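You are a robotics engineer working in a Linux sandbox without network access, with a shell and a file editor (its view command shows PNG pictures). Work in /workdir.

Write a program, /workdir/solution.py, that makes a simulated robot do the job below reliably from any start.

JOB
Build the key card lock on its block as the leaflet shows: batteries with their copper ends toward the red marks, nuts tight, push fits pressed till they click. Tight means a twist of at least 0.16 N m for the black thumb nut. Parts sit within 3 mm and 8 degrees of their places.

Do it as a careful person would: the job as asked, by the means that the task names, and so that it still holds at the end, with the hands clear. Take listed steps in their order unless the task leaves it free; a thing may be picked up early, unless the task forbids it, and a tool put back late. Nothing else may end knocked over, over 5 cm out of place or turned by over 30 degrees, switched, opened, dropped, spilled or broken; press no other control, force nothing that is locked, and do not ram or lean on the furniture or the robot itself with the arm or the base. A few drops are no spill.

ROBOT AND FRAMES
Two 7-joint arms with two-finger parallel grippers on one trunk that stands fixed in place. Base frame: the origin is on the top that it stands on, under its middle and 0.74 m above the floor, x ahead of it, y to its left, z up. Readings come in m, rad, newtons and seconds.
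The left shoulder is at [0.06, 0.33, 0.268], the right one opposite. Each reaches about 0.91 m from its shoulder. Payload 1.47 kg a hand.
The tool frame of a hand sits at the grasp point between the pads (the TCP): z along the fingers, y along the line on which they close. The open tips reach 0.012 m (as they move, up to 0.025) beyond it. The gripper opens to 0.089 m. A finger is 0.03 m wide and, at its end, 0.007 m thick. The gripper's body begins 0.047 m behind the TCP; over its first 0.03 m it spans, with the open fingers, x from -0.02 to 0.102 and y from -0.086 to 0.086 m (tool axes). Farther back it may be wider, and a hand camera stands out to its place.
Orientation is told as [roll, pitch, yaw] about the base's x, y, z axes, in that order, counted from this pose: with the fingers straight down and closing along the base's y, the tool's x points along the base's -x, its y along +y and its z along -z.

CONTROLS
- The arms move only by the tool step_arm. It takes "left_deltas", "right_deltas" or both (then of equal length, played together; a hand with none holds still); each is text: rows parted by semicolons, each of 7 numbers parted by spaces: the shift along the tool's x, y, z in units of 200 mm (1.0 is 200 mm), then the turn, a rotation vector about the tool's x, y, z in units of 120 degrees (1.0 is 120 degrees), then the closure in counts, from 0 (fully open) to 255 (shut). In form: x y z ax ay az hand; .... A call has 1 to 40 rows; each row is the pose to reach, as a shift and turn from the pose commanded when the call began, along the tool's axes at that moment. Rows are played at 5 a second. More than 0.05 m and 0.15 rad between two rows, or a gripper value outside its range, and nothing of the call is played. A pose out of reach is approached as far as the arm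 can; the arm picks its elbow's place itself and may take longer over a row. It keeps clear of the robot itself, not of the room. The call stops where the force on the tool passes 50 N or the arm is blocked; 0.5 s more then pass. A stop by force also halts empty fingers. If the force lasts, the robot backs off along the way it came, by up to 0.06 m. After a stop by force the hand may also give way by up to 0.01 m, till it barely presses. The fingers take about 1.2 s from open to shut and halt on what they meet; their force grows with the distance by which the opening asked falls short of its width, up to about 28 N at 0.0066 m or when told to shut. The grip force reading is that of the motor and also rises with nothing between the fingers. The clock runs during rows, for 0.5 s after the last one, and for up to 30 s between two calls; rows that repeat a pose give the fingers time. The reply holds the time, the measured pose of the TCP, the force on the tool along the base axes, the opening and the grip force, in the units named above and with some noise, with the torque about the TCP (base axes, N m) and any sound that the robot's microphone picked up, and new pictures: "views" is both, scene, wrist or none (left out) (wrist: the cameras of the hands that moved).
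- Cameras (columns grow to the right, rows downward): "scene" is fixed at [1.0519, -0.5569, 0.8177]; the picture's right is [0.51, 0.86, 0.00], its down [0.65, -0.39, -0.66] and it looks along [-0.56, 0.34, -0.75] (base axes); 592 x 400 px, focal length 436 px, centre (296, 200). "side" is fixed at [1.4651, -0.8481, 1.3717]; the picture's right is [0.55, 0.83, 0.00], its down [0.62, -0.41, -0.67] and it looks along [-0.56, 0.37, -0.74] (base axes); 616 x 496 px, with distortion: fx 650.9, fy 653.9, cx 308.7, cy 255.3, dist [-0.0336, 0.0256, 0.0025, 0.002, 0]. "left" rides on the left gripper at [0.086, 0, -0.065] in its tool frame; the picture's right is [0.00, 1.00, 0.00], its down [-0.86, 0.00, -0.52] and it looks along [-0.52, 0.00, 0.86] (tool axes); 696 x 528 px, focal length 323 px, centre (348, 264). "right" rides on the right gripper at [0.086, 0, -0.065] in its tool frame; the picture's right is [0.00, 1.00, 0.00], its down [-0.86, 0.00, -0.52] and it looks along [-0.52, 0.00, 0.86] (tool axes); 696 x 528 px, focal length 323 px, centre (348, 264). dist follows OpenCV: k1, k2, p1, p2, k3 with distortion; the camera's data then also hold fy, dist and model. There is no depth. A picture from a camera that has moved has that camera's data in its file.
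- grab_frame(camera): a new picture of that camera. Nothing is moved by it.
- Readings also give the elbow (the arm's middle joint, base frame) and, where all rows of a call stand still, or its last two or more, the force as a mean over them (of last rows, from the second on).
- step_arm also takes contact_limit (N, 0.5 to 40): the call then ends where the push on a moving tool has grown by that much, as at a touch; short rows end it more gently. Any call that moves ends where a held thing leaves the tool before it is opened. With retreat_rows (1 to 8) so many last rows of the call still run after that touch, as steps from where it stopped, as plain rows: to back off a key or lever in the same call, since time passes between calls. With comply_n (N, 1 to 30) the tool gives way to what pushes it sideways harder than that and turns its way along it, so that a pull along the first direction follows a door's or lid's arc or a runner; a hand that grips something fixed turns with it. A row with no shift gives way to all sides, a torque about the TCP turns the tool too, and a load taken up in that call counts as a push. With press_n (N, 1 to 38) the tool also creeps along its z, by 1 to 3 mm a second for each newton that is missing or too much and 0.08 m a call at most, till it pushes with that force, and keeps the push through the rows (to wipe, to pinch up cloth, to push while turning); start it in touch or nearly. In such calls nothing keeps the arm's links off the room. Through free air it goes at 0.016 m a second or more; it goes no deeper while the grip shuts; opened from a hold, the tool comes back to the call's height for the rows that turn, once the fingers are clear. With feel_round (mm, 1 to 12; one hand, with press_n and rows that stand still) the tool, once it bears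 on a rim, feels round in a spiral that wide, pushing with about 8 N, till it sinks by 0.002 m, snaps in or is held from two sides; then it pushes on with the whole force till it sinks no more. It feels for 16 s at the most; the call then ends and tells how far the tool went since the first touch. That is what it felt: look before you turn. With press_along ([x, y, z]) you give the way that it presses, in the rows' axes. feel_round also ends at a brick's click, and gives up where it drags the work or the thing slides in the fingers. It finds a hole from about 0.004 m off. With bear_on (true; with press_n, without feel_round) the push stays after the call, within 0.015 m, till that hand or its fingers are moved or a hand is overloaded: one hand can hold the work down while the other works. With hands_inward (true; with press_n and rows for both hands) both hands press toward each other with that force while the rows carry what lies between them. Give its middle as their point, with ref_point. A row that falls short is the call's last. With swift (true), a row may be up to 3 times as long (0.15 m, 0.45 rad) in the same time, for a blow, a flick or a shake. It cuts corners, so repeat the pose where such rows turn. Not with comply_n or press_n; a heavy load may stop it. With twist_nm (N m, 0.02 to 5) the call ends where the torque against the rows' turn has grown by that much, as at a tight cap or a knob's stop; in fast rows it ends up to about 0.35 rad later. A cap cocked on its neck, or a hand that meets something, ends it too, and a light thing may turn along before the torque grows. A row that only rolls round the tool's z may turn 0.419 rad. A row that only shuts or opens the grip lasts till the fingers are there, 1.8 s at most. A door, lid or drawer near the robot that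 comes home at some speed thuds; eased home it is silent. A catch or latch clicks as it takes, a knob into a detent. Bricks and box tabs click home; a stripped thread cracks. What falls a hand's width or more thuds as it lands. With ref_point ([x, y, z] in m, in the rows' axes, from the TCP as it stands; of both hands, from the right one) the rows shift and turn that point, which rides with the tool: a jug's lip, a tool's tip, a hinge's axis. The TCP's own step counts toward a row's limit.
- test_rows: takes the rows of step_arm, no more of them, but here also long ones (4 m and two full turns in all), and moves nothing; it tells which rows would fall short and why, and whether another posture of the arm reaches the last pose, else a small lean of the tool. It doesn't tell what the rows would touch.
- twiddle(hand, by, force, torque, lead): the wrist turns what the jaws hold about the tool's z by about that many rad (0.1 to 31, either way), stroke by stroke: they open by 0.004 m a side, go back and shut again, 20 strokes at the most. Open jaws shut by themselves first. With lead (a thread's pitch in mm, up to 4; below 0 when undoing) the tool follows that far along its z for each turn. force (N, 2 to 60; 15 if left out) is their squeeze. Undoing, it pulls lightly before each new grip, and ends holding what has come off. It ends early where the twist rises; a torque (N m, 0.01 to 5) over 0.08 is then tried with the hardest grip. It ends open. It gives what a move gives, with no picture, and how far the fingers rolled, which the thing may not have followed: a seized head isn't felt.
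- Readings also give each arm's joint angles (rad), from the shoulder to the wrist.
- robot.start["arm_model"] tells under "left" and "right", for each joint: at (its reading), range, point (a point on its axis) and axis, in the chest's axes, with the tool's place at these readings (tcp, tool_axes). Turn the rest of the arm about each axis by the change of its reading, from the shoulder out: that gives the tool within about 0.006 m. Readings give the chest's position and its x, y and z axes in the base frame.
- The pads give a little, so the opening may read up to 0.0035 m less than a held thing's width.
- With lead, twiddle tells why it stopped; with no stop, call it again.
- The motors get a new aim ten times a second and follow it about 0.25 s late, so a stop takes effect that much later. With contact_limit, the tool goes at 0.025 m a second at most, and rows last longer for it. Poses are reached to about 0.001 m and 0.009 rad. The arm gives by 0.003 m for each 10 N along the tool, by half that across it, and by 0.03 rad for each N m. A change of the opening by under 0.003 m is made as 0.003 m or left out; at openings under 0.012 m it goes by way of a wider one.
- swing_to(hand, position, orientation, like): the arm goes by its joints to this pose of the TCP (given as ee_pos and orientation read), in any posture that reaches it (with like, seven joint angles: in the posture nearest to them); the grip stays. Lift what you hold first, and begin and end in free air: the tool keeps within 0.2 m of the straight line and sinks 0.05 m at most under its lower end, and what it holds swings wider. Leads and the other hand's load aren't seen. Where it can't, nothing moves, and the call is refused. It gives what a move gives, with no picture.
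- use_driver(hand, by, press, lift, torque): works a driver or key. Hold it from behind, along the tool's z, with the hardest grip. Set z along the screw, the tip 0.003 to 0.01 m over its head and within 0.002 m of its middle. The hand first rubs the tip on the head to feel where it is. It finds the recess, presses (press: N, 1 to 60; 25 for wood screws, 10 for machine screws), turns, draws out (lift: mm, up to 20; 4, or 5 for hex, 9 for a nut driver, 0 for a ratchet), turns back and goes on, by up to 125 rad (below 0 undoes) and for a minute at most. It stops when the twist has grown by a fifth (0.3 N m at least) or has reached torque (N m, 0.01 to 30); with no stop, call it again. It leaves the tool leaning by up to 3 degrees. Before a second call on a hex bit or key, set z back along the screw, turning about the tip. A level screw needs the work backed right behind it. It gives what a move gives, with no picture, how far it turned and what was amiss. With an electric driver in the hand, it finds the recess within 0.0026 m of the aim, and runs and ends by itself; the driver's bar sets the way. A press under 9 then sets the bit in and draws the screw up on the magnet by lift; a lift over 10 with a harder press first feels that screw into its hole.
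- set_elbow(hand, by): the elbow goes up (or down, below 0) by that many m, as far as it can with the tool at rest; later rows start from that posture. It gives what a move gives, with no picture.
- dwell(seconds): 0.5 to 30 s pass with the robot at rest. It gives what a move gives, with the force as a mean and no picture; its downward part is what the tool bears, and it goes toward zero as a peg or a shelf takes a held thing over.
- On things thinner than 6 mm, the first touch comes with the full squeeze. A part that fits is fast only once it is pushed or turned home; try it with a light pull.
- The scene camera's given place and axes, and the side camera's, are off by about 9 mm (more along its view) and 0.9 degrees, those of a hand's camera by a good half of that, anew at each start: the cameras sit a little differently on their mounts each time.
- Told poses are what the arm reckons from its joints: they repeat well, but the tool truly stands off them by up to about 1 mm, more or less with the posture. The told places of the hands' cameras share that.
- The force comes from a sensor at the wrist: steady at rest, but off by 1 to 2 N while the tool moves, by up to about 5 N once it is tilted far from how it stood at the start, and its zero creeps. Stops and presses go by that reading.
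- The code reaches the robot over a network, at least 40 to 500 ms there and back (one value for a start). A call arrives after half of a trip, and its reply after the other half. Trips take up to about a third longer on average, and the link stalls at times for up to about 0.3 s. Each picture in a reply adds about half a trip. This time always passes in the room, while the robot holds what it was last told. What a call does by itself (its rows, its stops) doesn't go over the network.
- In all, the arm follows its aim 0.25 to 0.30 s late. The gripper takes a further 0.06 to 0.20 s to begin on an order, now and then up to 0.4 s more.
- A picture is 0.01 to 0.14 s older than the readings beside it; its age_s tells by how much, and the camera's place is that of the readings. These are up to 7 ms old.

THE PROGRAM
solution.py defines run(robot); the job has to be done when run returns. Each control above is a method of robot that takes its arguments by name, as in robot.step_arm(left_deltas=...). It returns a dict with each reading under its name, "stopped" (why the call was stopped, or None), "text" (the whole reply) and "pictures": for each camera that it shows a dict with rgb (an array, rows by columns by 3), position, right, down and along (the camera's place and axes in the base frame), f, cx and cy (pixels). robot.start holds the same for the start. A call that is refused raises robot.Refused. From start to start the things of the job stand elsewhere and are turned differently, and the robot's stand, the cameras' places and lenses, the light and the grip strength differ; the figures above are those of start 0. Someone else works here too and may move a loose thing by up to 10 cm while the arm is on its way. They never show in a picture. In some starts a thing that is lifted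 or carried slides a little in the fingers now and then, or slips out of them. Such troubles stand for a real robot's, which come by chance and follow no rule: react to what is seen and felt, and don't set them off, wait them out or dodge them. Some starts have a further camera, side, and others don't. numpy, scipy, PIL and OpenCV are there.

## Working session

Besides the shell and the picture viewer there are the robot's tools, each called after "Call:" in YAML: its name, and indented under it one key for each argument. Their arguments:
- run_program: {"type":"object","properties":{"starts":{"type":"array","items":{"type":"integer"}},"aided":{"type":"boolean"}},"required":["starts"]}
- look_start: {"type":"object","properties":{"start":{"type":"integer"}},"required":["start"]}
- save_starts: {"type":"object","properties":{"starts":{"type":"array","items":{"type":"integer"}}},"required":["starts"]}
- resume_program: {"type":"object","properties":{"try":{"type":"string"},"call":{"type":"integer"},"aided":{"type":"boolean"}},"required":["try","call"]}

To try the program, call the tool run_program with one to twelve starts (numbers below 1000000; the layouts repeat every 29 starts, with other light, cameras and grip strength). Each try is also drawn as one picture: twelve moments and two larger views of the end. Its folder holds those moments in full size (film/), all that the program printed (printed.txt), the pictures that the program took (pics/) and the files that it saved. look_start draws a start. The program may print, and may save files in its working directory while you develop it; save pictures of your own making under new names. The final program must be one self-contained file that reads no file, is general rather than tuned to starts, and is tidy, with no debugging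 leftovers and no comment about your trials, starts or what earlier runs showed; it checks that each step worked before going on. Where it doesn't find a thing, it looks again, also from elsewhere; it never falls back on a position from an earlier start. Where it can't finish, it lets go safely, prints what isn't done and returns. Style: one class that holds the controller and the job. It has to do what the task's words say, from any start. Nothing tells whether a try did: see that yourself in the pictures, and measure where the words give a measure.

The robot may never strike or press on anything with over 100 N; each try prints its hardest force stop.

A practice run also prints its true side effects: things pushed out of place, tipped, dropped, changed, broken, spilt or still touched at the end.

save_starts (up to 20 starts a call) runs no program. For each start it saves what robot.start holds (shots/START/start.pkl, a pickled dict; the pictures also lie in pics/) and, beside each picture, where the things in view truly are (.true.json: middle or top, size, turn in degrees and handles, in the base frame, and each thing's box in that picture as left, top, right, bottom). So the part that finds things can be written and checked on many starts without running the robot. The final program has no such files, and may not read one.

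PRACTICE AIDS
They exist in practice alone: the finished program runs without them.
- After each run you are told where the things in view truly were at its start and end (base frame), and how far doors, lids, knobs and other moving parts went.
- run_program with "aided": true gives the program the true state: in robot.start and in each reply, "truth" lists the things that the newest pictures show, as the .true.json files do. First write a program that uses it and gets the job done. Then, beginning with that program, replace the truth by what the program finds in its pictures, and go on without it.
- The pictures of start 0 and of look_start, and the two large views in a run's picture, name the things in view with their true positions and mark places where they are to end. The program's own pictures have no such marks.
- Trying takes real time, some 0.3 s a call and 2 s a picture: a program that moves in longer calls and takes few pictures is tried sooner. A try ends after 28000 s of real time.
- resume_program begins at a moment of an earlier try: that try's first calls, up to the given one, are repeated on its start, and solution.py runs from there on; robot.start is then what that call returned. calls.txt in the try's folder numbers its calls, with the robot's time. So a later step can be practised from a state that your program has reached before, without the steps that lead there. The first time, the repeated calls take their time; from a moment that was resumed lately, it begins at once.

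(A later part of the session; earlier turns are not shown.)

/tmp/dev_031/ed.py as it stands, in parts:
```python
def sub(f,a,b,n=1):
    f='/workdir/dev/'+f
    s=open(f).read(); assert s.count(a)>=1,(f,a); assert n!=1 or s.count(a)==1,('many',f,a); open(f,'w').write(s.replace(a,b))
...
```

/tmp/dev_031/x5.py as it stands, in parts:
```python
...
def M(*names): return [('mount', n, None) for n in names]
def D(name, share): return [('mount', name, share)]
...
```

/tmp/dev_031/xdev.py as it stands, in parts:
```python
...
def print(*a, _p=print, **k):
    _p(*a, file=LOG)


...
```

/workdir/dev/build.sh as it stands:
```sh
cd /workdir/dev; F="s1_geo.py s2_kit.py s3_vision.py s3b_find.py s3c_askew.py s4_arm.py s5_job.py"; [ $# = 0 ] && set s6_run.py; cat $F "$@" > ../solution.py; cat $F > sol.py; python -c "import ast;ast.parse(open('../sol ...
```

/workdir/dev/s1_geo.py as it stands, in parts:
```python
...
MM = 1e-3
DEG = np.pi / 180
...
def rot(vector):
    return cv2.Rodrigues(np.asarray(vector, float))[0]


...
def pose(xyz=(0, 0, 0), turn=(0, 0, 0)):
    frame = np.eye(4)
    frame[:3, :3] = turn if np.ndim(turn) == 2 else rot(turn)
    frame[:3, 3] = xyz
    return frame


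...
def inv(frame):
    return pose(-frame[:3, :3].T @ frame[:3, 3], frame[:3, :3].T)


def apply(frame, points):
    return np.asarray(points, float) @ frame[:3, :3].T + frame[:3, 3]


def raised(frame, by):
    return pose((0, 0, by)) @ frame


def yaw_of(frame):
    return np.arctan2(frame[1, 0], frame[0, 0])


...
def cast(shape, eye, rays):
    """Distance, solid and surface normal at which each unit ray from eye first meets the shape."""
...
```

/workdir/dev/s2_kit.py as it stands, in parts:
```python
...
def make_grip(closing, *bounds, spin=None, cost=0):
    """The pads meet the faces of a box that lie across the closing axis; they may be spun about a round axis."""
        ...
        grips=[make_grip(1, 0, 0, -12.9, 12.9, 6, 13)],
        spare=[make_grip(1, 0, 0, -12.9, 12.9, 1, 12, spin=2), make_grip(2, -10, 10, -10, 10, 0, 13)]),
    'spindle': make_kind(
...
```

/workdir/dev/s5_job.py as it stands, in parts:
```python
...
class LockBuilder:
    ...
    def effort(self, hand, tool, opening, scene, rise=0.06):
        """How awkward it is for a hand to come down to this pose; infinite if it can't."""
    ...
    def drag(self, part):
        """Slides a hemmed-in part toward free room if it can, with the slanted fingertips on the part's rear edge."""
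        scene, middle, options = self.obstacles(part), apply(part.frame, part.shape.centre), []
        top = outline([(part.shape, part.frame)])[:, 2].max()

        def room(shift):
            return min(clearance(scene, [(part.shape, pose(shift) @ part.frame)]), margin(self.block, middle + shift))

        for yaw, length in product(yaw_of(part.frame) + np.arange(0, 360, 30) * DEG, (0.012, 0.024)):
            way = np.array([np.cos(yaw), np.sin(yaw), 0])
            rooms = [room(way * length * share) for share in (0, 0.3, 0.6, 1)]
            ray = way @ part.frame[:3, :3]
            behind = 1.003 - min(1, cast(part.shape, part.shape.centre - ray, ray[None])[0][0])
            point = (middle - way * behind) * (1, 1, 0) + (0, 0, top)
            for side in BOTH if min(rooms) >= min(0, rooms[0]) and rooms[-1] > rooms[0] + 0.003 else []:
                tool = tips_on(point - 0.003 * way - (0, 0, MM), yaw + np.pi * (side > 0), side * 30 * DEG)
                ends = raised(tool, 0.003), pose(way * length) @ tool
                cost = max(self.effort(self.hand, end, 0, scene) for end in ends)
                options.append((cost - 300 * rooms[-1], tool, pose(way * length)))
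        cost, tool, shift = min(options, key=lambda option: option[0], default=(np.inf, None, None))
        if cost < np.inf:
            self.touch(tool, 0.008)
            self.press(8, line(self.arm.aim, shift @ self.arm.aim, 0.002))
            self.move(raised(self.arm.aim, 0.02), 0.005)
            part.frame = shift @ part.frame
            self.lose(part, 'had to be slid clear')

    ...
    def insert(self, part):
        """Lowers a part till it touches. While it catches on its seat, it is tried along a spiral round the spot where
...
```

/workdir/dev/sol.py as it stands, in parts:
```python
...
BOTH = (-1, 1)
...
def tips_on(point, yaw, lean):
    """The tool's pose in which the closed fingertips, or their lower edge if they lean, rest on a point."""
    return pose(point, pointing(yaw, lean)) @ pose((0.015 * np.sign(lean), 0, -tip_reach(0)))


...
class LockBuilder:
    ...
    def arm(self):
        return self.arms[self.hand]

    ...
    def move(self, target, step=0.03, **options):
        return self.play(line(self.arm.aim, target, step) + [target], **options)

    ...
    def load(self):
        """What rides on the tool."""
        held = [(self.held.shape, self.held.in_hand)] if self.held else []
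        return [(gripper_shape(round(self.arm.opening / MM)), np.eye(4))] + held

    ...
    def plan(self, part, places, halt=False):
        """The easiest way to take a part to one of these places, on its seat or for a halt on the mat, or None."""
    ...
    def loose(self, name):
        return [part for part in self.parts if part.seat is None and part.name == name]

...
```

```bash
cd /workdir && cat dev/ed.py && python3 - <<'E'
import sys; sys.path.insert(0,'dev')
from ed import *
sub('s5_job.py','''        for yaw, length in product(yaw_of(part.frame) + np.arange(0, 360, 30) * DEG, (0.012, 0.024)):
            way = np.array([np.cos(yaw), np.sin(yaw), 0])
            rooms = [room(way * length * share) for share in (0, 0.3, 0.6, 1)]
            ray = way @ part.frame[:3, :3]
            behind = 1.003 - min(1, cast(part.shape, part.shape.centre - ray, ray[None])[0][0])
            point = (middle - way * behind) * (1, 1, 0) + (0, 0, top)
            for side in BOTH if min(rooms) >= min(0, rooms[0]) and rooms[-1] > rooms[0] + 0.003 else []:
                tool = tips_on(point - 0.003 * way - (0, 0, MM), yaw + np.pi * (side > 0), side * 30 * DEG)
                ends = raised(tool, 0.003), pose(way * length) @ tool
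                cost = max(self.effort(self.hand, end, 0, scene) for end in ends)
                options.append((cost - 300 * rooms[-1], tool, pose(way * length)))
''','''        for yaw, length in product(yaw_of(part.frame) + np.arange(0, 360, 30) * DEG, (0.012, 0.024)):
            way, across, _ = rot((0, 0, yaw)).T
            rooms = [room(way * length * share) for share in (0, 0.3, 0.6, 1)]
            if min(rooms) < min(0, rooms[0]) or rooms[-1] < rooms[0] + 0.003:
                continue
            for aside, (behind, lean), side in product((0, -0.1, 0.1), ((6, 30), (3.5, 30), (2.5, 20)), BOTH):
                rear = middle + across * aside * part.shape.radius - way
                rear += way * min(1, cast(part.shape, apply(inv(part.frame), rear), [way] @ part.frame[:3, :3])[0][0])
                point = (rear - way * behind * MM) * (1, 1, 0) + (0, 0, top - MM)
                tool = tips_on(point, yaw + np.pi * (side > 0), side * lean * DEG)
                ends = raised(tool, behind * MM / 2), pose(way * length) @ tool
                cost = max(self.effort(self.hand, end, 0, scene) for end in ends) + 10 * abs(aside) - 0.5 * behind
                options.append((cost - 300 * rooms[-1], tool, pose(way * length)))
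''')
E
grep -n "def cast" -A22 dev/s1_geo.py; cat dev/t_lying.py
```

```text
def sub(f,a,b,n=1):
    f='/workdir/dev/'+f
    s=open(f).read(); assert s.count(a)>=1,(f,a); assert n!=1 or s.count(a)==1,('many',f,a); open(f,'w').write(s.replace(a,b))
def between(f,a,b,new):
    f='/workdir/dev/'+f
    s=open(f).read(); i=s.index(a); j=s.index(b,i+1) if b else len(s); open(f,'w').write(s[:i]+new+s[j:])
166:def cast(shape, eye, rays):
167-    """Distance, solid and surface normal at which each unit ray from eye first meets the shape."""
168-    best, which, normal = np.full(len(rays), np.inf), np.zeros(len(rays), int), np.zeros((len(rays), 3))
169-    for k, axis in enumerate(shape.axis):
170-        to, half = shape.mid[k] - eye, shape.half[k]
171-        near = np.flatnonzero(to @ to - np.maximum(rays @ to, 0) ** 2 <= half @ half)
172-        if not len(near):
173-            continue
174-        ray = rays[near] + 1e-12
175-        enter, leave = (to - np.sign(ray) * half) / ray, (to + np.sign(ray) * half) / ray
176-        b, c = (axis + 1) % 3, (axis + 2) % 3
177-        if axis >= 0:
178-            square, dot = ray[:, b] ** 2 + ray[:, c] ** 2, ray[:, b] * to[b] + ray[:, c] * to[c]
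179-            rest = dot * dot - square * (to[b] ** 2 + to[c] ** 2 - half[b] ** 2)
180-            root = np.sqrt(np.maximum(rest, 0))
181-            enter[:, b] = enter[:, c] = np.where(rest > 0, (dot - root) / square, np.inf)
182-            leave[:, b] = leave[:, c] = (dot + root) / square
183-        distance, face = enter.max(1), enter.argmax(1)
184-        hit = (distance < leave.min(1)) & (distance > 0) & (distance < best[near])
185-        distance, face, ray, near = distance[hit], face[hit], ray[hit], near[hit]
186-        facing = -np.eye(3)[face] * np.sign(ray)
187-        if axis >= 0:
188-            outward = (ray * distance[:, None] - to) * (1 - np.eye(3)[axis]) / half[b]
# t_lying.py names [seed] [least gap mm] [starts]: planner on parts that lie in every way near their places
import sys
A=sys.argv[1:]; sys.argv=sys.argv[:1]
exec(open('/workdir/dev/t_plan.py').read().split("if __name__")[0])
LOG=open('/dev/null','w')
seed=int(A[1]) if len(A)>1 else 0; GAP=float(A[2])*MM if len(A)>2 else 0.007; STARTS=list(map(int,A[3].split(','))) if len(A)>3 else (0,3,9,22)
def setup(name,k,n):
    rng=np.random.default_rng([seed,k,n,len(name)]); d=offline(n)
    for nm,kind in KINDS.items():
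        if nm==name: break
        for seat in kind.seats:
            p=d.loose(nm)[0]; p.frame=d.block@seat; p.seat=seat
    part=d.loose(name)[0]; c=apply(part.frame,part.shape.centre); yaw0=yaw_of(part.frame)
    while True:
        a,r=rng.uniform(0,6.28),rng.uniform(0.0,0.1)
        yaw=yaw0+rng.uniform(-0.3,0.3) if name in('lever','cover','holder') else rng.uniform(0,6.28)
        f=flat(c[0]+r*np.cos(a),c[1]+r*np.sin(a),0,yaw)@LIES[name][k]
        on=np.min((MAT - apply(inv(d.block), apply(f,part.shape.centre))[:2, None]) * BOTH)
        room=clearance(d.obstacles(part),[(part.shape,f)])
        if GAP<room<GAP+(1 if GAP>0.005 else 0.006) and on>0.01: break
    part.frame=f
    return d,part,room
def chain(d,part):
    out=[]; name=part.name
    for k in range(6):
        keep=d.loose; d.loose=lambda nm:[part]; _,p=d.choose(name,KINDS[name].seats[0]); d.loose=keep
        s=lambda p:'%s%.0f g%d %.0f/%.0f'%(p.hand[0],p.cost,[g is p.grip for g in part.kind.grips+part.kind.spare].index(True),slant((part.frame@p.grasp)[:3,2])/DEG,slant((p.place@p.grasp)[:3,2])/DEG)
        if p: out.append('D '+s(p)); break
        p=d.plan_halt(part,KINDS[name].seats[0])
        if not p:
            d.touch=d.press=d.move=lambda *a,**k:None
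            try: d.drag(part); out.append('NONE'); break
            except RuntimeError: d.parts.append(part); out.append('drag'); continue
        out.append('h %s t%.0f'%(s(p),tilt_of(p.place)/DEG))
        f=settled(name,p.place@pose(turn=0.06*np.cross(p.place[2,:3],part.frame[2,:3]))); part.frame=raised(f,-ground_gap(part.shape,f))
    else: out.append('LOOP')
    return out
if __name__=='__main__':
  for key in A[0].split(','):
    name=key.rstrip('0123456789')
    for k in [int(c) for c in key[len(name):]] or range(len(LIES[name])):
      res=[]
      for n in STARTS:
        d,part,room=setup(name,k,n); t=time.process_time(); out=chain(d,part)
        res.append('[%d r%.0f %s %.0fs]'%(n,room/MM,' > '.join(out),time.process_time()-t))
      sys.stdout.write('%s%d '%(name,k)+' '.join(res)+'\n'); sys.stdout.flush()
```

```bash
cd /workdir && python3 - <<'E'
import sys; sys.path.insert(0,'dev')
from ed import *
sub('s5_job.py','''            for aside, (behind, lean), side in product((0, -0.1, 0.1), ((6, 30), (3.5, 30), (2.5, 20)), BOTH):
                rear = middle + across * aside * part.shape.radius - way
                rear += way * min(1, cast(part.shape, apply(inv(part.frame), rear), [way] @ part.frame[:3, :3])[0][0])
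                point = (rear - way * behind * MM) * (1, 1, 0) + (0, 0, top - MM)
                tool = tips_on(point, yaw + np.pi * (side > 0), side * lean * DEG)
                ends = raised(tool, behind * MM / 2), pose(way * length) @ tool
                cost = max(self.effort(self.hand, end, 0, scene) for end in ends) + 10 * abs(aside) - 0.5 * behind
''','''            for aside, lean, side in product((0, -0.1, 0.1), (30 * DEG, 21 * DEG), BOTH):
                rear = middle + across * aside * part.shape.radius - way
                rear += way * min(1, cast(part.shape, apply(inv(part.frame), rear), [way] @ part.frame[:3, :3])[0][0])
                point = (rear - 0.0065 * lean * way) * (1, 1, 0) + (0, 0, top - MM)
                tool = tips_on(point, yaw + np.pi * (side > 0), side * lean)
                ends = raised(tool, 0.003), pose(way * length) @ tool
                cost = max(self.effort(self.hand, end, 0, scene) for end in ends) + 10 * abs(aside) - 10 * lean
''')
sub('s2_kit.py','''        spare=[make_grip(1, 0, 0, -12.9, 12.9, 1, 12, spin=2), make_grip(2, -10, 10, -10, 10, 0, 13)]),''','''        spare=[make_grip(1, 0, 0, -12.9, 12.9, 1, 12, spin=2), make_grip(2, -10, 10, -10, 10, 0, 13),
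               make_grip(0, -23.8, 12.9, -2, 2, 6, 12, cost=1)]),''')
E
sh dev/build.sh; time timeout 560 python3 dev/t_mover.py cover,follower 28
```

```text
== cover bad 0 of 28
follower 18 near 0.857 up [0. 0. 1.] [327.   6.] NONE
follower 26 near 0.853 up [0. 0. 1.] [327. -70.] NONE
== follower bad 2 of 28
real	4m44.910s
user	4m41.197s
sys	0m3.184s
```

```bash
cd /workdir && cat dev/fin.py; python3 dev/fin.py 031 151 152 169 171 175 178 179; ls runs/032_start202; cat dev/x4.py; cat /tmp/tests.py; cat dev/x5.py; cat dev/go5.sh
```

```text
# fin.py RUN starts : true end poses relative to the true block
import sys; a=sys.argv[1:]
exec(open('/workdir/dev/data.py').read())
def rel(truth,names):
    T=things_of(truth); b=[t for t in T if t['name']=='lock test block']
    if not b: return ''
    B=true_frame(b[0],BLOCK); out=[]
    for t in T:
        n=TRUE_NAMES.get(t['name'])
        if n in names:
            c=apply(inv(B),t['centre']); d=min((c-apply(s,SHAPES[n].centre) for s in KINDS[n].seats),key=np.linalg.norm)/MM
            if np.linalg.norm(d)<30: out.append('%s %.1f %.1f %.1f y%d t%d'%(n,*d,t['yaw']-b[0]['yaw'],t['tilt']))
    return ' | '.join(out)
if __name__=='__main__':
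  for n in a[1:]:
    R=records(f'/workdir/runs/{a[0]}_start{n}','views')
    for r in [r for r in R if r['who']=='measure_seated'][-5:]: print(n,r['call'],rel(r['truth'],('lever','spindle','follower','cover','turn')))
151 404 follower 0.2 -2.2 0.3 y1 t0 | spindle 0.7 -1.6 -0.3 y1 t0 | cover 0.1 -1.0 -0.3 y-1 t0
151 447 follower 0.2 -2.2 0.3 y1 t0 | spindle -0.3 -1.7 -0.3 y1 t0 | cover 0.1 -1.0 -0.3 y-1 t0
151 480 follower 0.2 -2.2 0.3 y1 t0 | spindle 0.7 -1.6 -0.3 y1 t0 | cover 0.1 -1.0 -0.3 y-1 t0
151 504 follower 1.2 -2.1 0.3 y1 t0 | spindle 0.7 -1.6 -0.3 y1 t0 | cover 0.1 -1.0 -0.3 y-1 t0 | turn -0.1 -1.6 0.3 y0 t0
151 533 follower 1.0 -0.1 0.3 y1 t2 | spindle 1.8 -2.5 0.8 y1 t6 | cover 0.0 -0.0 -0.3 y-1 t0 | lever 4.2 -5.9 -3.7 y1 t6 | turn -0.2 -0.6 0.3 y0 t0
152 290 follower -0.3 1.0 0.3 y1 t0 | spindle 0.2 1.4 -0.3 y1 t0 | cover -1.2 0.7 -0.3 y0 t0
152 324 follower -0.3 1.0 0.3 y1 t0 | spindle 0.2 1.4 -0.3 y1 t0 | cover -1.0 -0.2 -0.3 y0 t0
152 361 follower 0.6 1.2 0.3 y1 t0 | spindle 1.2 1.6 -0.3 y1 t0 | cover 0.0 0.0 -0.3 y0 t0
152 388 follower 0.6 1.2 0.3 y1 t0 | spindle 1.2 1.6 -0.3 y1 t0 | cover 0.0 0.0 -0.3 y0 t0 | turn 0.3 1.1 0.3 y0 t0
152 416 follower 0.9 0.2 0.3 y1 t2 | spindle 1.9 -1.3 0.8 y1 t6 | cover 0.0 0.0 -0.3 y0 t0 | lever 3.4 -4.7 -3.7 y1 t6 | turn 0.3 1.1 0.3 y0 t0
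169 389 follower 0.5 -0.6 0.3 y-2 t0 | spindle 0.0 -0.7 -0.3 y-2 t0 | cover 0.0 0.0 -0.3 y0 t0
169 451 follower -0.5 -0.6 0.3 y-2 t0 | spindle 0.0 -0.7 -0.3 y-2 t0 | cover 0.0 0.0 -0.3 y0 t0
169 488 follower 0.5 -0.6 0.3 y-2 t0 | spindle 1.0 -0.7 -0.3 y-2 t0 | cover 1.0 -0.0 -0.3 y0 t0
169 511 follower 0.5 -0.6 0.3 y-2 t0 | spindle 1.0 -0.7 -0.3 y-2 t0 | cover 1.0 -0.0 -0.3 y0 t0 | turn 0.0 -0.4 0.3 y0 t0
169 540 follower 0.5 -0.6 0.3 y-1 t2 | spindle 1.0 -2.7 0.8 y-1 t6 | cover 1.0 -0.0 -0.3 y0 t0 | lever 0.1 -6.1 -4.7 y-1 t6 | turn 0.0 -0.4 0.3 y0 t0
171 290 follower 1.1 0.5 0.3 y2 t0 | spindle 0.7 0.2 -0.3 y3 t0 | cover 1.0 0.1 -0.3 y0 t0
171 322 follower 0.1 0.4 0.3 y2 t0 | spindle 0.7 0.2 -0.3 y3 t0 | cover 1.0 0.1 -0.3 y0 t0
171 353 follower 0.1 0.4 0.3 y2 t0 | spindle 0.7 0.2 -0.3 y3 t0 | cover 0.0 0.0 -0.3 y0 t0
171 376 follower 0.1 0.4 0.3 y2 t0 | spindle 0.7 0.2 -0.3 y3 t0 | cover 0.0 0.0 -0.3 y0 t0 | turn -0.2 1.8 0.3 y0 t0
171 405 follower 1.0 1.5 0.3 y3 t2 | spindle 1.8 -0.7 0.8 y3 t6 | cover 1.0 0.1 -0.3 y0 t0 | lever 6.1 -3.9 -3.7 y3 t6 | turn -0.2 1.8 0.3 y0 t0
175 301 follower 0.9 1.3 0.3 y2 t0 | spindle 0.5 1.5 -0.3 y2 t0 | cover 0.2 1.0 -0.3 y0 t0
175 333 follower 0.9 1.3 0.3 y3 t0 | spindle 0.5 1.5 -0.3 y3 t0 | cover 0.2 1.0 -0.3 y1 t0
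175 370 follower 0.7 0.3 0.3 y3 t0 | spindle 0.5 1.5 -0.3 y3 t0 | cover 0.0 0.0 -0.3 y1 t0
175 396 follower 0.7 0.3 0.3 y3 t0 | spindle 0.5 1.5 -0.3 y3 t0 | cover 0.0 0.0 -0.3 y1 t0 | turn -0.2 0.5 0.3 y0 t0
175 424 follower 0.7 0.3 0.3 y2 t1 | spindle 1.1 -0.7 0.8 y2 t6 | cover 0.0 0.0 -0.3 y1 t0 | lever 5.2 -4.3 -3.7 y2 t6 | turn -0.2 0.5 0.3 y0 t0
178 356 follower 1.1 -0.5 0.3 y1 t0 | spindle 1.6 -1.3 -0.3 y1 t0 | cover -0.1 -1.0 -0.3 y0 t0
178 388 follower 1.0 -1.5 0.3 y1 t0 | spindle 0.6 -1.1 -0.3 y1 t0 | cover -0.1 -1.0 -0.3 y0 t0
178 421 follower 0.1 -0.4 0.3 y1 t0 | spindle 0.7 -0.2 -0.3 y1 t0 | cover 0.0 0.0 -0.3 y0 t0
178 555 follower 0.1 -0.4 0.3 y1 t0 | spindle 0.7 -0.2 -0.3 y1 t0 | cover 0.0 0.0 -0.3 y0 t0 | turn -0.1 -0.8 0.3 y0 t0
178 584 follower 0.1 -0.4 0.3 y1 t2 | spindle 1.5 -2.3 0.8 y1 t6 | cover 0.0 0.0 -0.3 y0 t0 | lever 2.2 -6.1 -4.7 y1 t6 | turn -0.1 -0.8 0.3 y0 t0
179 288 follower -0.2 1.1 0.3 y0 t0 | spindle 0.2 1.7 -0.3 y0 t0 | cover -0.0 0.0 -0.3 y0 t0
179 350 follower -0.2 1.1 0.3 y0 t0 | spindle 0.2 1.7 -0.3 y0 t0 | cover -0.0 0.0 -0.3 y0 t0
179 381 follower -0.2 1.1 0.3 y0 t0 | spindle 0.2 1.7 -0.3 y0 t0 | cover -0.0 0.0 -0.3 y0 t0
179 404 follower -0.2 1.1 0.3 y0 t0 | spindle 0.2 1.7 -0.3 y0 t0 | cover -0.0 0.0 -0.3 y0 t0 | turn -0.6 1.0 0.3 y1 t0
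179 517 follower -0.2 0.1 0.3 y0 t2 | spindle 1.5 -1.2 0.8 y1 t6 | cover -0.0 0.0 -0.3 y0 t0 | lever 3.0 -5.7 -3.7 y1 t6 | turn -0.6 1.0 0.3 y1 t0
calls.txt
film
film.png
pics
printed.txt
solution.py

def slot():
    for k in range(100):
        try: os.mkdir(f'/tmp/slots/{k}'); return k
        except FileExistsError: pass

class X(Dev):
    ingrip = shift = False
    def insert(s, part):
        super().insert(part)
        if part.name == 'cover' and s.shift:
            s.move(s.over(part, s.height(part), (0, 0.002)), 0.001); s.where('shifted')
        if part.name == 'lever' and s.ingrip:
            s.push_home()

    def gauge(s, label, go=True):
        lever = [p for p in s.parts if p.name == 'lever'][0]; cover = [p for p in s.parts if p.name == 'cover'][0]
        if go: s.move(raised(s.arm.aim, 0.03))
        views = s.look_at(apply(s.block, (0.099, -0.03, 0.09)), 0.19, 0.15, s.block[:3, :3] @ (0, -0.7, 0)) if go else [s.look()]
        lever.frame = s.block @ lever.seat @ DROOP
        s.measure_block(views)
        c = plain_fit(views, cover.shape, s.block @ cover.seat, s.things(cover), (0.002, 0.002, 0, 0, 0, 0.01))
        f = plain_fit(views, lever.shape, lever.frame, s.things(lever), (0.002, 0.003, 0.001, 0.1, 0.01, 0.05))
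        T = things_of(s.robot.truth); b = [t for t in T if t['name'] == 'lock test block'][0]; out = []
        for t in T:
            n = TRUE_NAMES.get(t['name'])
            if n in ('follower', 'spindle', 'cover', 'lever'):
                d = (apply(inv(true_frame(b, BLOCK)), t['centre']) - apply(KINDS[n].seats[0], SHAPES[n].centre)) / MM
                out.append('%s %.1f %.1f %.1f y%d t%d' % (n[0], *d, t['yaw'] - b['yaw'], t['tilt']) + (' %s' % t['foot_top_z'] if n == 'lever' else ''))
        log('GAUGE', label, show(f.frame, s.block @ lever.seat), 'cov %.1f' % (apply(inv(s.block) @ c.frame, (0.099, 0, 0))[1] / MM), '|'.join(out))

    def lift(s, lever, tilt, y):
        lever.frame = s.block @ lever.seat @ pose((0, -2.5 * MM, 0.8 * MM), (6 * DEG, 0, 0))
        plan = s.plan(lever, [lever.frame], 0)
        s.hover(lever, plan); s.measure_block([s.look()])
        if s.reach_round(lever, plan):
            s.set_opening(plan.grip.width - 0.006)
            s.play(line(s.arm.aim, s.block @ lever.seat @ pose((0, y * MM, 0), (tilt * DEG, 0, 0)) @ plan.grasp, 0.001, 0.01)); s.play([s.arm.aim] * 2); s.where('lifted')
        s.release()

def run(robot):
    import traceback
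    try:
        k = slot() % 5; d = X(robot); d.ingrip, d.shift = k in (1, 3), k in (2, 3)
        if k == 4: KINDS['lever'].button[1] = 0.005
        log('VARIANT', 'ABCDE'[k])
        d.clear_the_view(); d.find_block(); d.find_parts()
        for name in ('follower', 'spindle', 'cover', 'nut', 'lever'):
            lever = d.complete(name, KINDS[name].seats[-1]); d.measure_seated(lever)
        d.gauge('first'); d.note(d.robot.dwell(seconds=20)); d.gauge('wait ', False)
        d.lift(lever, 0, 1.5); d.gauge('lift0')
        d.clicked = False; KINDS['lever'].button[1] = 0; d.push_home = lambda: (d.press(15), d.press(30), d.ease())
        d.poke(lever); d.gauge('poked')
        d.lift(lever, 3, 0.5); d.gauge('lift3'); d.note(d.robot.dwell(seconds=20)); d.gauge('wait ', False)
        log('END', d.reply['time_s'])
    except Exception:
        log(traceback.format_exc()); print('EXC')
TESTS = {
  (0.555, -0.109): M('holder') + D('battery', (-200, 108, 14)) + D('battery', (-415, -60, 12)) + M('battery') + D('battery', (-230, 98, 14)) + D('reader', 0.5),
  (0.581, -0.098): D('holder', 0.5) + D('reader', 0.55) + D('motor', 0.5) + D('follower', 0.5) + D('spindle', 0.5),
  (0.574, -0.222): M('holder', 'reader', 'motor', 'follower') + D('spindle', 0.08) + M('cover') + D('nut', 0.5) + D('turn', 0.6) + D('lever', 0.55),
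}

def slot():
    for k in range(100):
        try: os.mkdir(f'/tmp/slots/{k}'); return k
        except FileExistsError: pass

class X(Dev):
    most, longest, drop = 6, 1400, None
    def line_up(s, part):
        if s.drop is not None:
            share, s.drop = s.drop, None
            if isinstance(share, tuple):
                s.travel(pose(apply(s.block, np.array(share) * MM) - apply(part.frame, part.shape.centre)) @ s.arm.aim)
            elif share > 0:
                stops = s.route(s.over(part, part.kind.entry + 0.012), CRUISE + 0.028 * (share > 0.5))
                at = between(stops[0], stops[-1], share)
                s.travel(at) if share > 0.05 else s.move(at)
            log('DROP', part.name, share, show(part.frame, s.block))
            s.held = None; s.set_opening(float(s.reading('gripper_width')) + 0.008); s.lose(part, 'was dropped')
        super().line_up(part)

    def put(s, name, up, x, y, yaw, rise):
        part = s.loose(name)[0]; old = part.frame
        for turn in (0, 30, -30, 60, -60, 90, -90, 135, -135, 180):
            plan = s.plan(part, [s.block @ flat(x * MM, y * MM, rise * MM - MAT_TOP, (yaw + turn) * DEG) @ lie(name, up)], True)
            if plan: break
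        else: raise RuntimeError('no plan for the set-up')
        s.hover(part, plan); part.frame = s.confirm(part, False); s.take(part, plan); part.home = plan.place; s.let_go()
        s.move(raised(s.arm.aim, 0.05)); part.frame = old

    def shove(s, name, y):
        part = s.loose(name)[0]; way = s.block[:3, 1] * np.sign(y)
        point = apply(part.frame, (0, -np.sign(y) * part.shape.high[1], part.shape.high[2]))
        s.touch(tips_on(point - 0.003 * way - (0, 0, MM), np.arctan2(way[1], way[0]) + np.pi, 30 * DEG), 0.008)
        s.press(8, line(s.arm.aim, pose(way * abs(y) * MM) @ s.arm.aim, 0.002))
        s.move(raised(s.arm.aim, 0.04), 0.01)

U = (0, 0, 1)
def M(*names): return [('mount', n, None) for n in names]
def D(name, share): return [('mount', name, share)]
exec(open('/tmp/tests.py').read())

def run(robot):
    import traceback
    try:
        b = [t['centre'] for t in things_of(robot.start['truth']) if t['name'] == 'lock test block']
        tests = [v for k, v in TESTS.items() if b and np.hypot(*np.subtract(k, b[0][:2])) < 0.003]
        if not tests:
            d = Dev(robot); d.most, d.longest = 7, 1800; d.run(); return log('END', d.reply['time_s'])
        d = X(robot); d.clear_the_view(); d.find_block(); d.find_parts()
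        for how, name, *a in tests[0]:
            log('TEST', how, name, a, '%.0f s' % d.reply['time_s']); d.mishaps = 0
            try:
                if how == 'mount':
                    d.drop = a[0]; seats = KINDS[name].seats[::-1 if name == 'nut' else 1]
                    part = d.complete(name, seats[sum(p.name == name and p.seat is not None for p in d.parts)]); d.measure_seated(part); log('MOUNTED', name)
                    if name == 'lever': d.straighten(part)
                else:
                    getattr(d, how)(name, *a); d.robot.grab_frame(camera='scene'); d.audit()
            except (RuntimeError, TimeoutError) as e:
                log('FAILED', name, repr(e)); d.let_go()
            if d.reply['time_s'] > d.longest: break
        log('END', d.reply['time_s'])
    except Exception:
        log(traceback.format_exc()); print('EXC')
python3 -c "
s=open('/workdir/dev/x5.py').read().replace(\"exec(open('/tmp/tests.py').read())\",open('/tmp/tests.py').read()); open('/tmp/x5.py','w').write(s)"
rm -rf /tmp/slots; mkdir -m 777 /tmp/slots; sh /workdir/dev/build.sh xdev.py /tmp/x5.py; date
```

```bash
cd /workdir && cat dev/xdev.py && python3 - <<'E'
import json,glob
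for n in range(29):
    for f in glob.glob(f'/workdir/shots/{n}/pics/*scene*.true.json')[:1]:
        T=json.load(open(f)); T=T if isinstance(T,list) else T.get('things',T)
        b=[t for t in T if t['name']=='lock test block']
        print(n,b and (b[0].get('centre'),b[0].get('yaw')),end='; ')
E
```

```text
# ================================================================ dev only
import pickle, os, time, functools
np.set_printoptions(precision=2, suppress=True, linewidth=200)
TRUE_NAMES = {'battery holder': 'holder', 'lock battery': 'battery', 'card reader module': 'reader', 'clutch motor': 'motor',
              'brass follower': 'follower', 'square spindle': 'spindle', 'lock cover': 'cover', 'black thumb nut': 'nut',
              'privacy turn': 'turn', 'lever handle': 'lever'}
LOG = open('dev.txt', 'a', buffering=1)


def print(*a, _p=print, **k):
    _p(*a, file=LOG)


def log(*a):
    print(*a, file=LOG)


class Spy:
    def __init__(s, robot, count=0):
        s.robot, s.count, s.start, s.truth = robot, count, robot.start, robot.start.get('truth')
        s.Refused = robot.Refused

    def __getattr__(s, name):
        def call(**kw):
            try: r = getattr(s.robot, name)(**kw)
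            except s.Refused as e:
                log('    REFUSED', name, e, str(kw)[:300]); raise
            s.count += 1
            if r.get('truth'): s.truth = r['truth']
            open('log.txt', 'a').write(f'#### {s.count} {name} {str(kw)[-330:]}\n' + r['text'] + '\n')
            extra = [l for l in r['text'].split('\n') if l and not l.startswith(('left_', 'right_', 'chest', 'time_s', 'left joints', 'right joints', 'stops so far'))]
            if name != 'grab_frame' and extra:
                log(f'    [{s.count} {name}]', ' | '.join(extra).replace("the force on the tool changed by as much as was asked; the commanded pose now lies on the row's line, as far along as the tool got", 'TOUCH')[:420])
            return r
        return call


def things_of(truth):
    return truth['things'] if isinstance(truth, dict) else (truth or [])


def true_frame(t, shape):
    f = flat(*t['centre'], t['yaw'] * DEG) @ pose(-shape.centre)
    f[2, 3] = MAT_TOP
    return f


def show(frame, ref=np.eye(4)):
    d = inv(ref) @ frame
    return '(%.2f %.2f %.2f | %.2f %.2f %.2f)' % (*d[:3, 3] / MM, *rotvec(d) / DEG)


def shape_name(shape):
    return 'block' if shape is BLOCK else next((k for k, v in SHAPES.items() if v is shape), None) or next(('rest_' + k for k, v in RESTS.items() if v is shape), 'other')


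DEV, DONE = SimpleNamespace(d=None), set()
plain_fit = fit


def fit(views, shape, frame, others=(), sigmas=ON_TABLE, about=None, windows=(4, 2.5, 1.5, 1)):
    found = plain_fit(views, shape, frame, others, sigmas, about, windows)
    d = DEV.d
    import sys
    who = sys._getframe(1).f_code.co_name
    if who in ('judge', 'fitted', '<listcomp>'): return found
    log(f'    {d.robot.count} {who} {shape_name(shape)} moved', show(found.frame, frame), 'share %.2f' % found.share, 'at', show(found.frame, d.block) if d.block is not None and shape is not BLOCK else show(found.frame))
    return found


class Dev(LockBuilder):
    def __init__(s, robot, state=None):
        DEV.d = s
        if state:
            vars(s).update(pickle.load(open(state, 'rb')))
            s.robot = Spy(robot, s.count)
            for p in s.parts: p.shape, p.kind = SHAPES[p.name], KINDS[p.name]
            s.rests = [(RESTS[n], f) for n, f in s.rests]
            return
        super().__init__(Spy(robot))

    def from_truth(s):
        for t in things_of(s.robot.start['truth']):
            if t['name'] == 'lock test block':
                s.block = true_frame(t, BLOCK)
            elif t['name'] in TRUE_NAMES:
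                n = TRUE_NAMES[t['name']]
                f = true_frame(t, SHAPES[n])
                s.parts.append(SimpleNamespace(name=n, shape=SHAPES[n], kind=KINDS[n], frame=f, seat=None))
                if n in RESTS: s.rests.append((RESTS[n], f))

    def look(s):
        import sys
        v = super().look(); who = sys._getframe(1).f_code.co_name
        bare = lambda p: {k: x for k, x in vars(p).items() if k not in ('shape', 'kind')}
        rec = dict(who=who, call=s.robot.count, hand=s.hand, camera=v.camera, told=v.told, f=v.f, centre=v.centre, tool=s.tool(), width=float(s.reading('gripper_width')),
                   block=s.block, truth=s.robot.truth, parts=[bare(p) for p in s.parts], held=s.held and bare(s.held), rests=[(shape_name(a)[5:], f) for a, f in s.rests], time=s.reply['time_s'])
        pickle.dump(rec, open('views.pkl', 'ab'))
        cv2.imwrite(f'v{s.robot.count:03d}.png', np.clip(v.rgb, 0, 255).astype(np.uint8)[:, :, ::-1])
        if s.held: s.tell(s.held, 'HELD ' + who, s.tool())
        return v

    def audit(s):
        """true things that no believed part stands for"""
        for t in things_of(s.robot.truth):
            n = TRUE_NAMES.get(t['name'])
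            if n and s.block is not None and not any(p.name == n and np.linalg.norm(np.array(t['centre']) - apply(p.frame, p.shape.centre)) < 0.006 for p in s.parts):
                log('    UNKNOWN', n, apply(inv(s.block), t['centre']) / MM, 'yaw %.0f' % (wrap(t['yaw'] * DEG - yaw_of(s.block)) / DEG), 'tilt', t['tilt'], 'size', t['size'])

    def find_parts(s):
        t = time.process_time(); super().find_parts()
        s.robot.grab_frame(camera='scene')
        log('SURVEY', '%.0f s cpu' % (time.process_time() - t), len(s.parts)); s.audit()

    def inspect(s, name, guess):
        t = time.process_time(); ms = super().inspect(name, guess)
        log('INSPECT', name, 'call', s.robot.count, 'guess', show(guess, s.block), '%.0f s cpu' % (time.process_time() - t), *['%.2f/%.2f' % (m.share, m.score) for m in ms], ms and show(ms[0].frame, s.block))
        pickle.dump(dict(name=name, guess=guess, call=s.robot.count), open('inspect.pkl', 'ab'))
        if ms: s.tell(SimpleNamespace(name=name, frame=ms[0].frame, shape=SHAPES[name]))
        return ms

    def forget(s, part):
        log('    FORGET', part.name); super().forget(part)

    def drag(s, part):
        log('DRAG', part.name, show(part.frame, s.block)); super().drag(part)

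    def find_again(s, name, attempt):
        super().find_again(name, attempt); s.audit()

    mishaps = 0

    def mount(s, name, seat):
        s.checkpoint(f'{s.robot.count}_{name}')
        try:
            return super().mount(name, seat)
        except RuntimeError as e:
            log('TROUBLE', e, 'at call', s.robot.count, 'tool', show(s.tool(), s.block), 'q', s.reading('joint angles'))
            s.robot.grab_frame(camera='scene'); s.audit(); s.look()
            s.mishaps += 1
            if s.mishaps > s.most or s.reply['time_s'] > s.longest: raise TimeoutError
            raise

    most, longest = 4, 1500

    def confirm(s, part, least):
        r = super().confirm(part, least)
        log('    confirm', show(r, part.frame))
        if not least: s.tell(SimpleNamespace(name=part.name, frame=r, shape=part.shape))
        return r

    def checkpoint(s, name):
        s.count = s.robot.count
        st = {k: v for k, v in vars(s).items() if k not in ('robot', 'troubles')}
        st['rests'] = [(shape_name(a)[5:], f) for a, f in s.rests]
        pickle.dump(st, open(f'cp_{name}.pkl', 'wb'))
        log(f'CHECKPOINT {name} call {s.count}')

    def tell(s, part, label='TRUE', axes=None):
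        axes = s.block if axes is None else axes
        for t in things_of(s.robot.truth):
            if TRUE_NAMES.get(t['name']) == part.name and np.linalg.norm(np.array(t['centre']) - apply(part.frame, part.shape.centre)) < 0.016 + 0.03 * (part.name not in ('battery',)):
                log('   ', label, part.name, 'off by', ((t['centre'] - apply(part.frame, part.shape.centre)) @ axes[:3, :3] / MM).round(1), 'yaw %.0f' % (wrap(t['yaw'] * DEG - yaw_of(part.frame)) / DEG), 'tilt', t['tilt'])

    def where(s, label):
        p = s.held
        at = show(p.frame, s.seat_now(p) if hasattr(p, 'goal') else s.block) if p else 'tip ' + str(apply(inv(s.block) @ s.tool(), (0, 0, tip_reach(0))) / MM)
        log('   ', label, at, 'F', s.reading('force'), 'M', s.reading('moment'), 'w %.1f' % (s.reading('gripper_width') / MM))

    def plan(s, part, *a, **k):
        t = time.process_time(); p = super().plan(part, *a, **k)
        if p: log(f'PLAN {part.name} {p.hand} cost {p.cost:.2f} lean {slant((part.frame @ p.grasp)[:3, 2]) / DEG:.0f}/{slant((p.place @ p.grasp)[:3, 2]) / DEG:.0f} x-axis', (inv(s.block) @ p.place @ p.grasp)[:3, 0], 'tip', apply(p.grasp, (0, 0, tip_reach(p.grip.width))) / MM, 'slack %.0f' % (p.slack / MM), '%.1f s' % (time.process_time() - t), 'at %.0f s' % s.reply['time_s'])
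        else: log('PLAN none', part.name)
        return p

    def press(s, force, *k):
        r = super().press(force, *k); s.where(f'press {force}'); return r

    def move(s, target, step=0.03, **k):
        r = super().move(target, step, **k)
        if not r: s.where('touch')
        return r

    def take(s, part, plan):
        super().take(part, plan); log('    taken w %.1f' % (s.reading('gripper_width') / MM), s.reading('grip_force'), 'q', s.reading('joint angles'))

    def measure_seated(s, part):
        r = super().measure_seated(part); s.tell(part); return r

    def straighten(s, part):
        super().straighten(part); s.move(raised(s.arm.aim, 0.03)); s.robot.grab_frame(camera='scene'); s.final()

    def final(s):
        T = things_of(s.robot.truth); b = [t for t in T if t['name'] == 'lock test block']; out = []
        for t in T * bool(b):
            n = TRUE_NAMES.get(t['name'])
            if n:
                c = apply(inv(true_frame(b[0], BLOCK)), t['centre']); d = min((c - apply(f, SHAPES[n].centre) for f in KINDS[n].seats), key=np.linalg.norm) / MM
                out.append('%s %.1f %.1f %.1f y%d t%d' % (n, *d, t['yaw'] - b[0]['yaw'], t['tilt']))
        log('FINAL', ' | '.join(out))

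    def calibrate_camera(s):
        super().calibrate_camera(); log('CAL', s.hand, show(s.arm.correction), 'block', show(s.block))

0 ([0.581, -0.098, 0.051], 8.0); 1 ([0.526, -0.096, 0.051], 9.0); 2 ([0.574, -0.222, 0.051], -4.0); 3 ([0.555, -0.109, 0.051], 10.0); 4 ([0.559, -0.105, 0.051], 7.0); 5 ([0.537, -0.228, 0.051], -5.0); 6 ([0.535, -0.253, 0.051], -6.0); 7 ([0.548, -0.289, 0.051], -13.0); 8 ([0.526, -0.101, 0.051], 8.0); 9 ([0.528, 0.159, 0.051], 81.0); 10 ([0.537, -0.238, 0.051], -6.0); 11 ([0.524, -0.173, 0.051], 1.0); 12 ([0.546, -0.224, 0.051], -4.0); 13 ([0.552, -0.199, 0.051], 1.0); 14 ([0.535, -0.177, 0.051], 1.0); 16 ([0.538, -0.189, 0.051], 1.0); 17 ([0.544, -0.107, 0.051], 4.0); 18 ([0.545, -0.061, 0.051], 13.0); 19 ([0.56, -0.079, 0.051], 12.0); 20 ([0.486, -0.204, 0.051], 96.0); 21 ([0.544, -0.118, 0.051], 10.0); 22 ([0.474, 0.083, 0.051], 164.0); 23 ([0.57, -0.108, 0.051], 7.0); 24 ([0.576, -0.198, 0.051], 1.0); 25 ([0.531, -0.11, 0.051], 1.0); 26 ([0.614, -0.24, 0.051], -7.0); 27 ([0.586, -0.146, 0.051], 5.0); 28 ([0.533, -0.165, 0.051], 0.0); 
```

```bash
cd /workdir && python3 - <<'E'
import sys; sys.path.insert(0,'dev')
from ed import *
sub('x5.py','''    def put(s, name, up, x, y, yaw, rise):
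        part = s.loose(name)[0]; old = part.frame
''','''    def flip(s, name, x, y):
        part = s.loose(name[:-1])[int(name[-1])]; old = part.frame
        part.frame = s.put(name, (1, 0, 0), x, y, 0, 0); s.put(name, (0, 0, -1), x, y, 0, 0); part.frame = old

    def put(s, name, up, x, y, yaw, rise):
        name, k = (name[:-1], int(name[-1])) if name[-1].isdigit() else (name, 0)
        part = s.loose(name)[k]; old = part.frame
''')
sub('x5.py','''        s.move(raised(s.arm.aim, 0.05)); part.frame = old
''','''        s.move(raised(s.arm.aim, 0.05)); part.frame = old; return plan.place
''')
E
cat > /tmp/tests.py <<'E'
NUTS = M('cover') + [('put', 'nut0', (1, 0, 0), 0, -150, 20, 0), ('flip', 'nut1', 80, -130)] + M('nut', 'nut')
TESTS = {
  (0.548, -0.289): NUTS,
  (0.474, 0.083): NUTS,
  (0.535, -0.253): M('follower', 'spindle') + [('shove', 'cover', 36)] + M('cover') + D('nut', 0.5) + D('turn', 0.02) + D('lever', 0.02),
  (0.544, -0.107): [('shove', 'cover', 38)] + M('cover') + D('nut', 0.02) + D('nut', 0.8),
}
E
cp /tmp/tests.py dev/tests_033.py; sh dev/go5.sh; df -h /workdir | tail -1
```

```text
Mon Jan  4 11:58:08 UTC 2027
/dev/vda        252G   15G   68G  18% /
```

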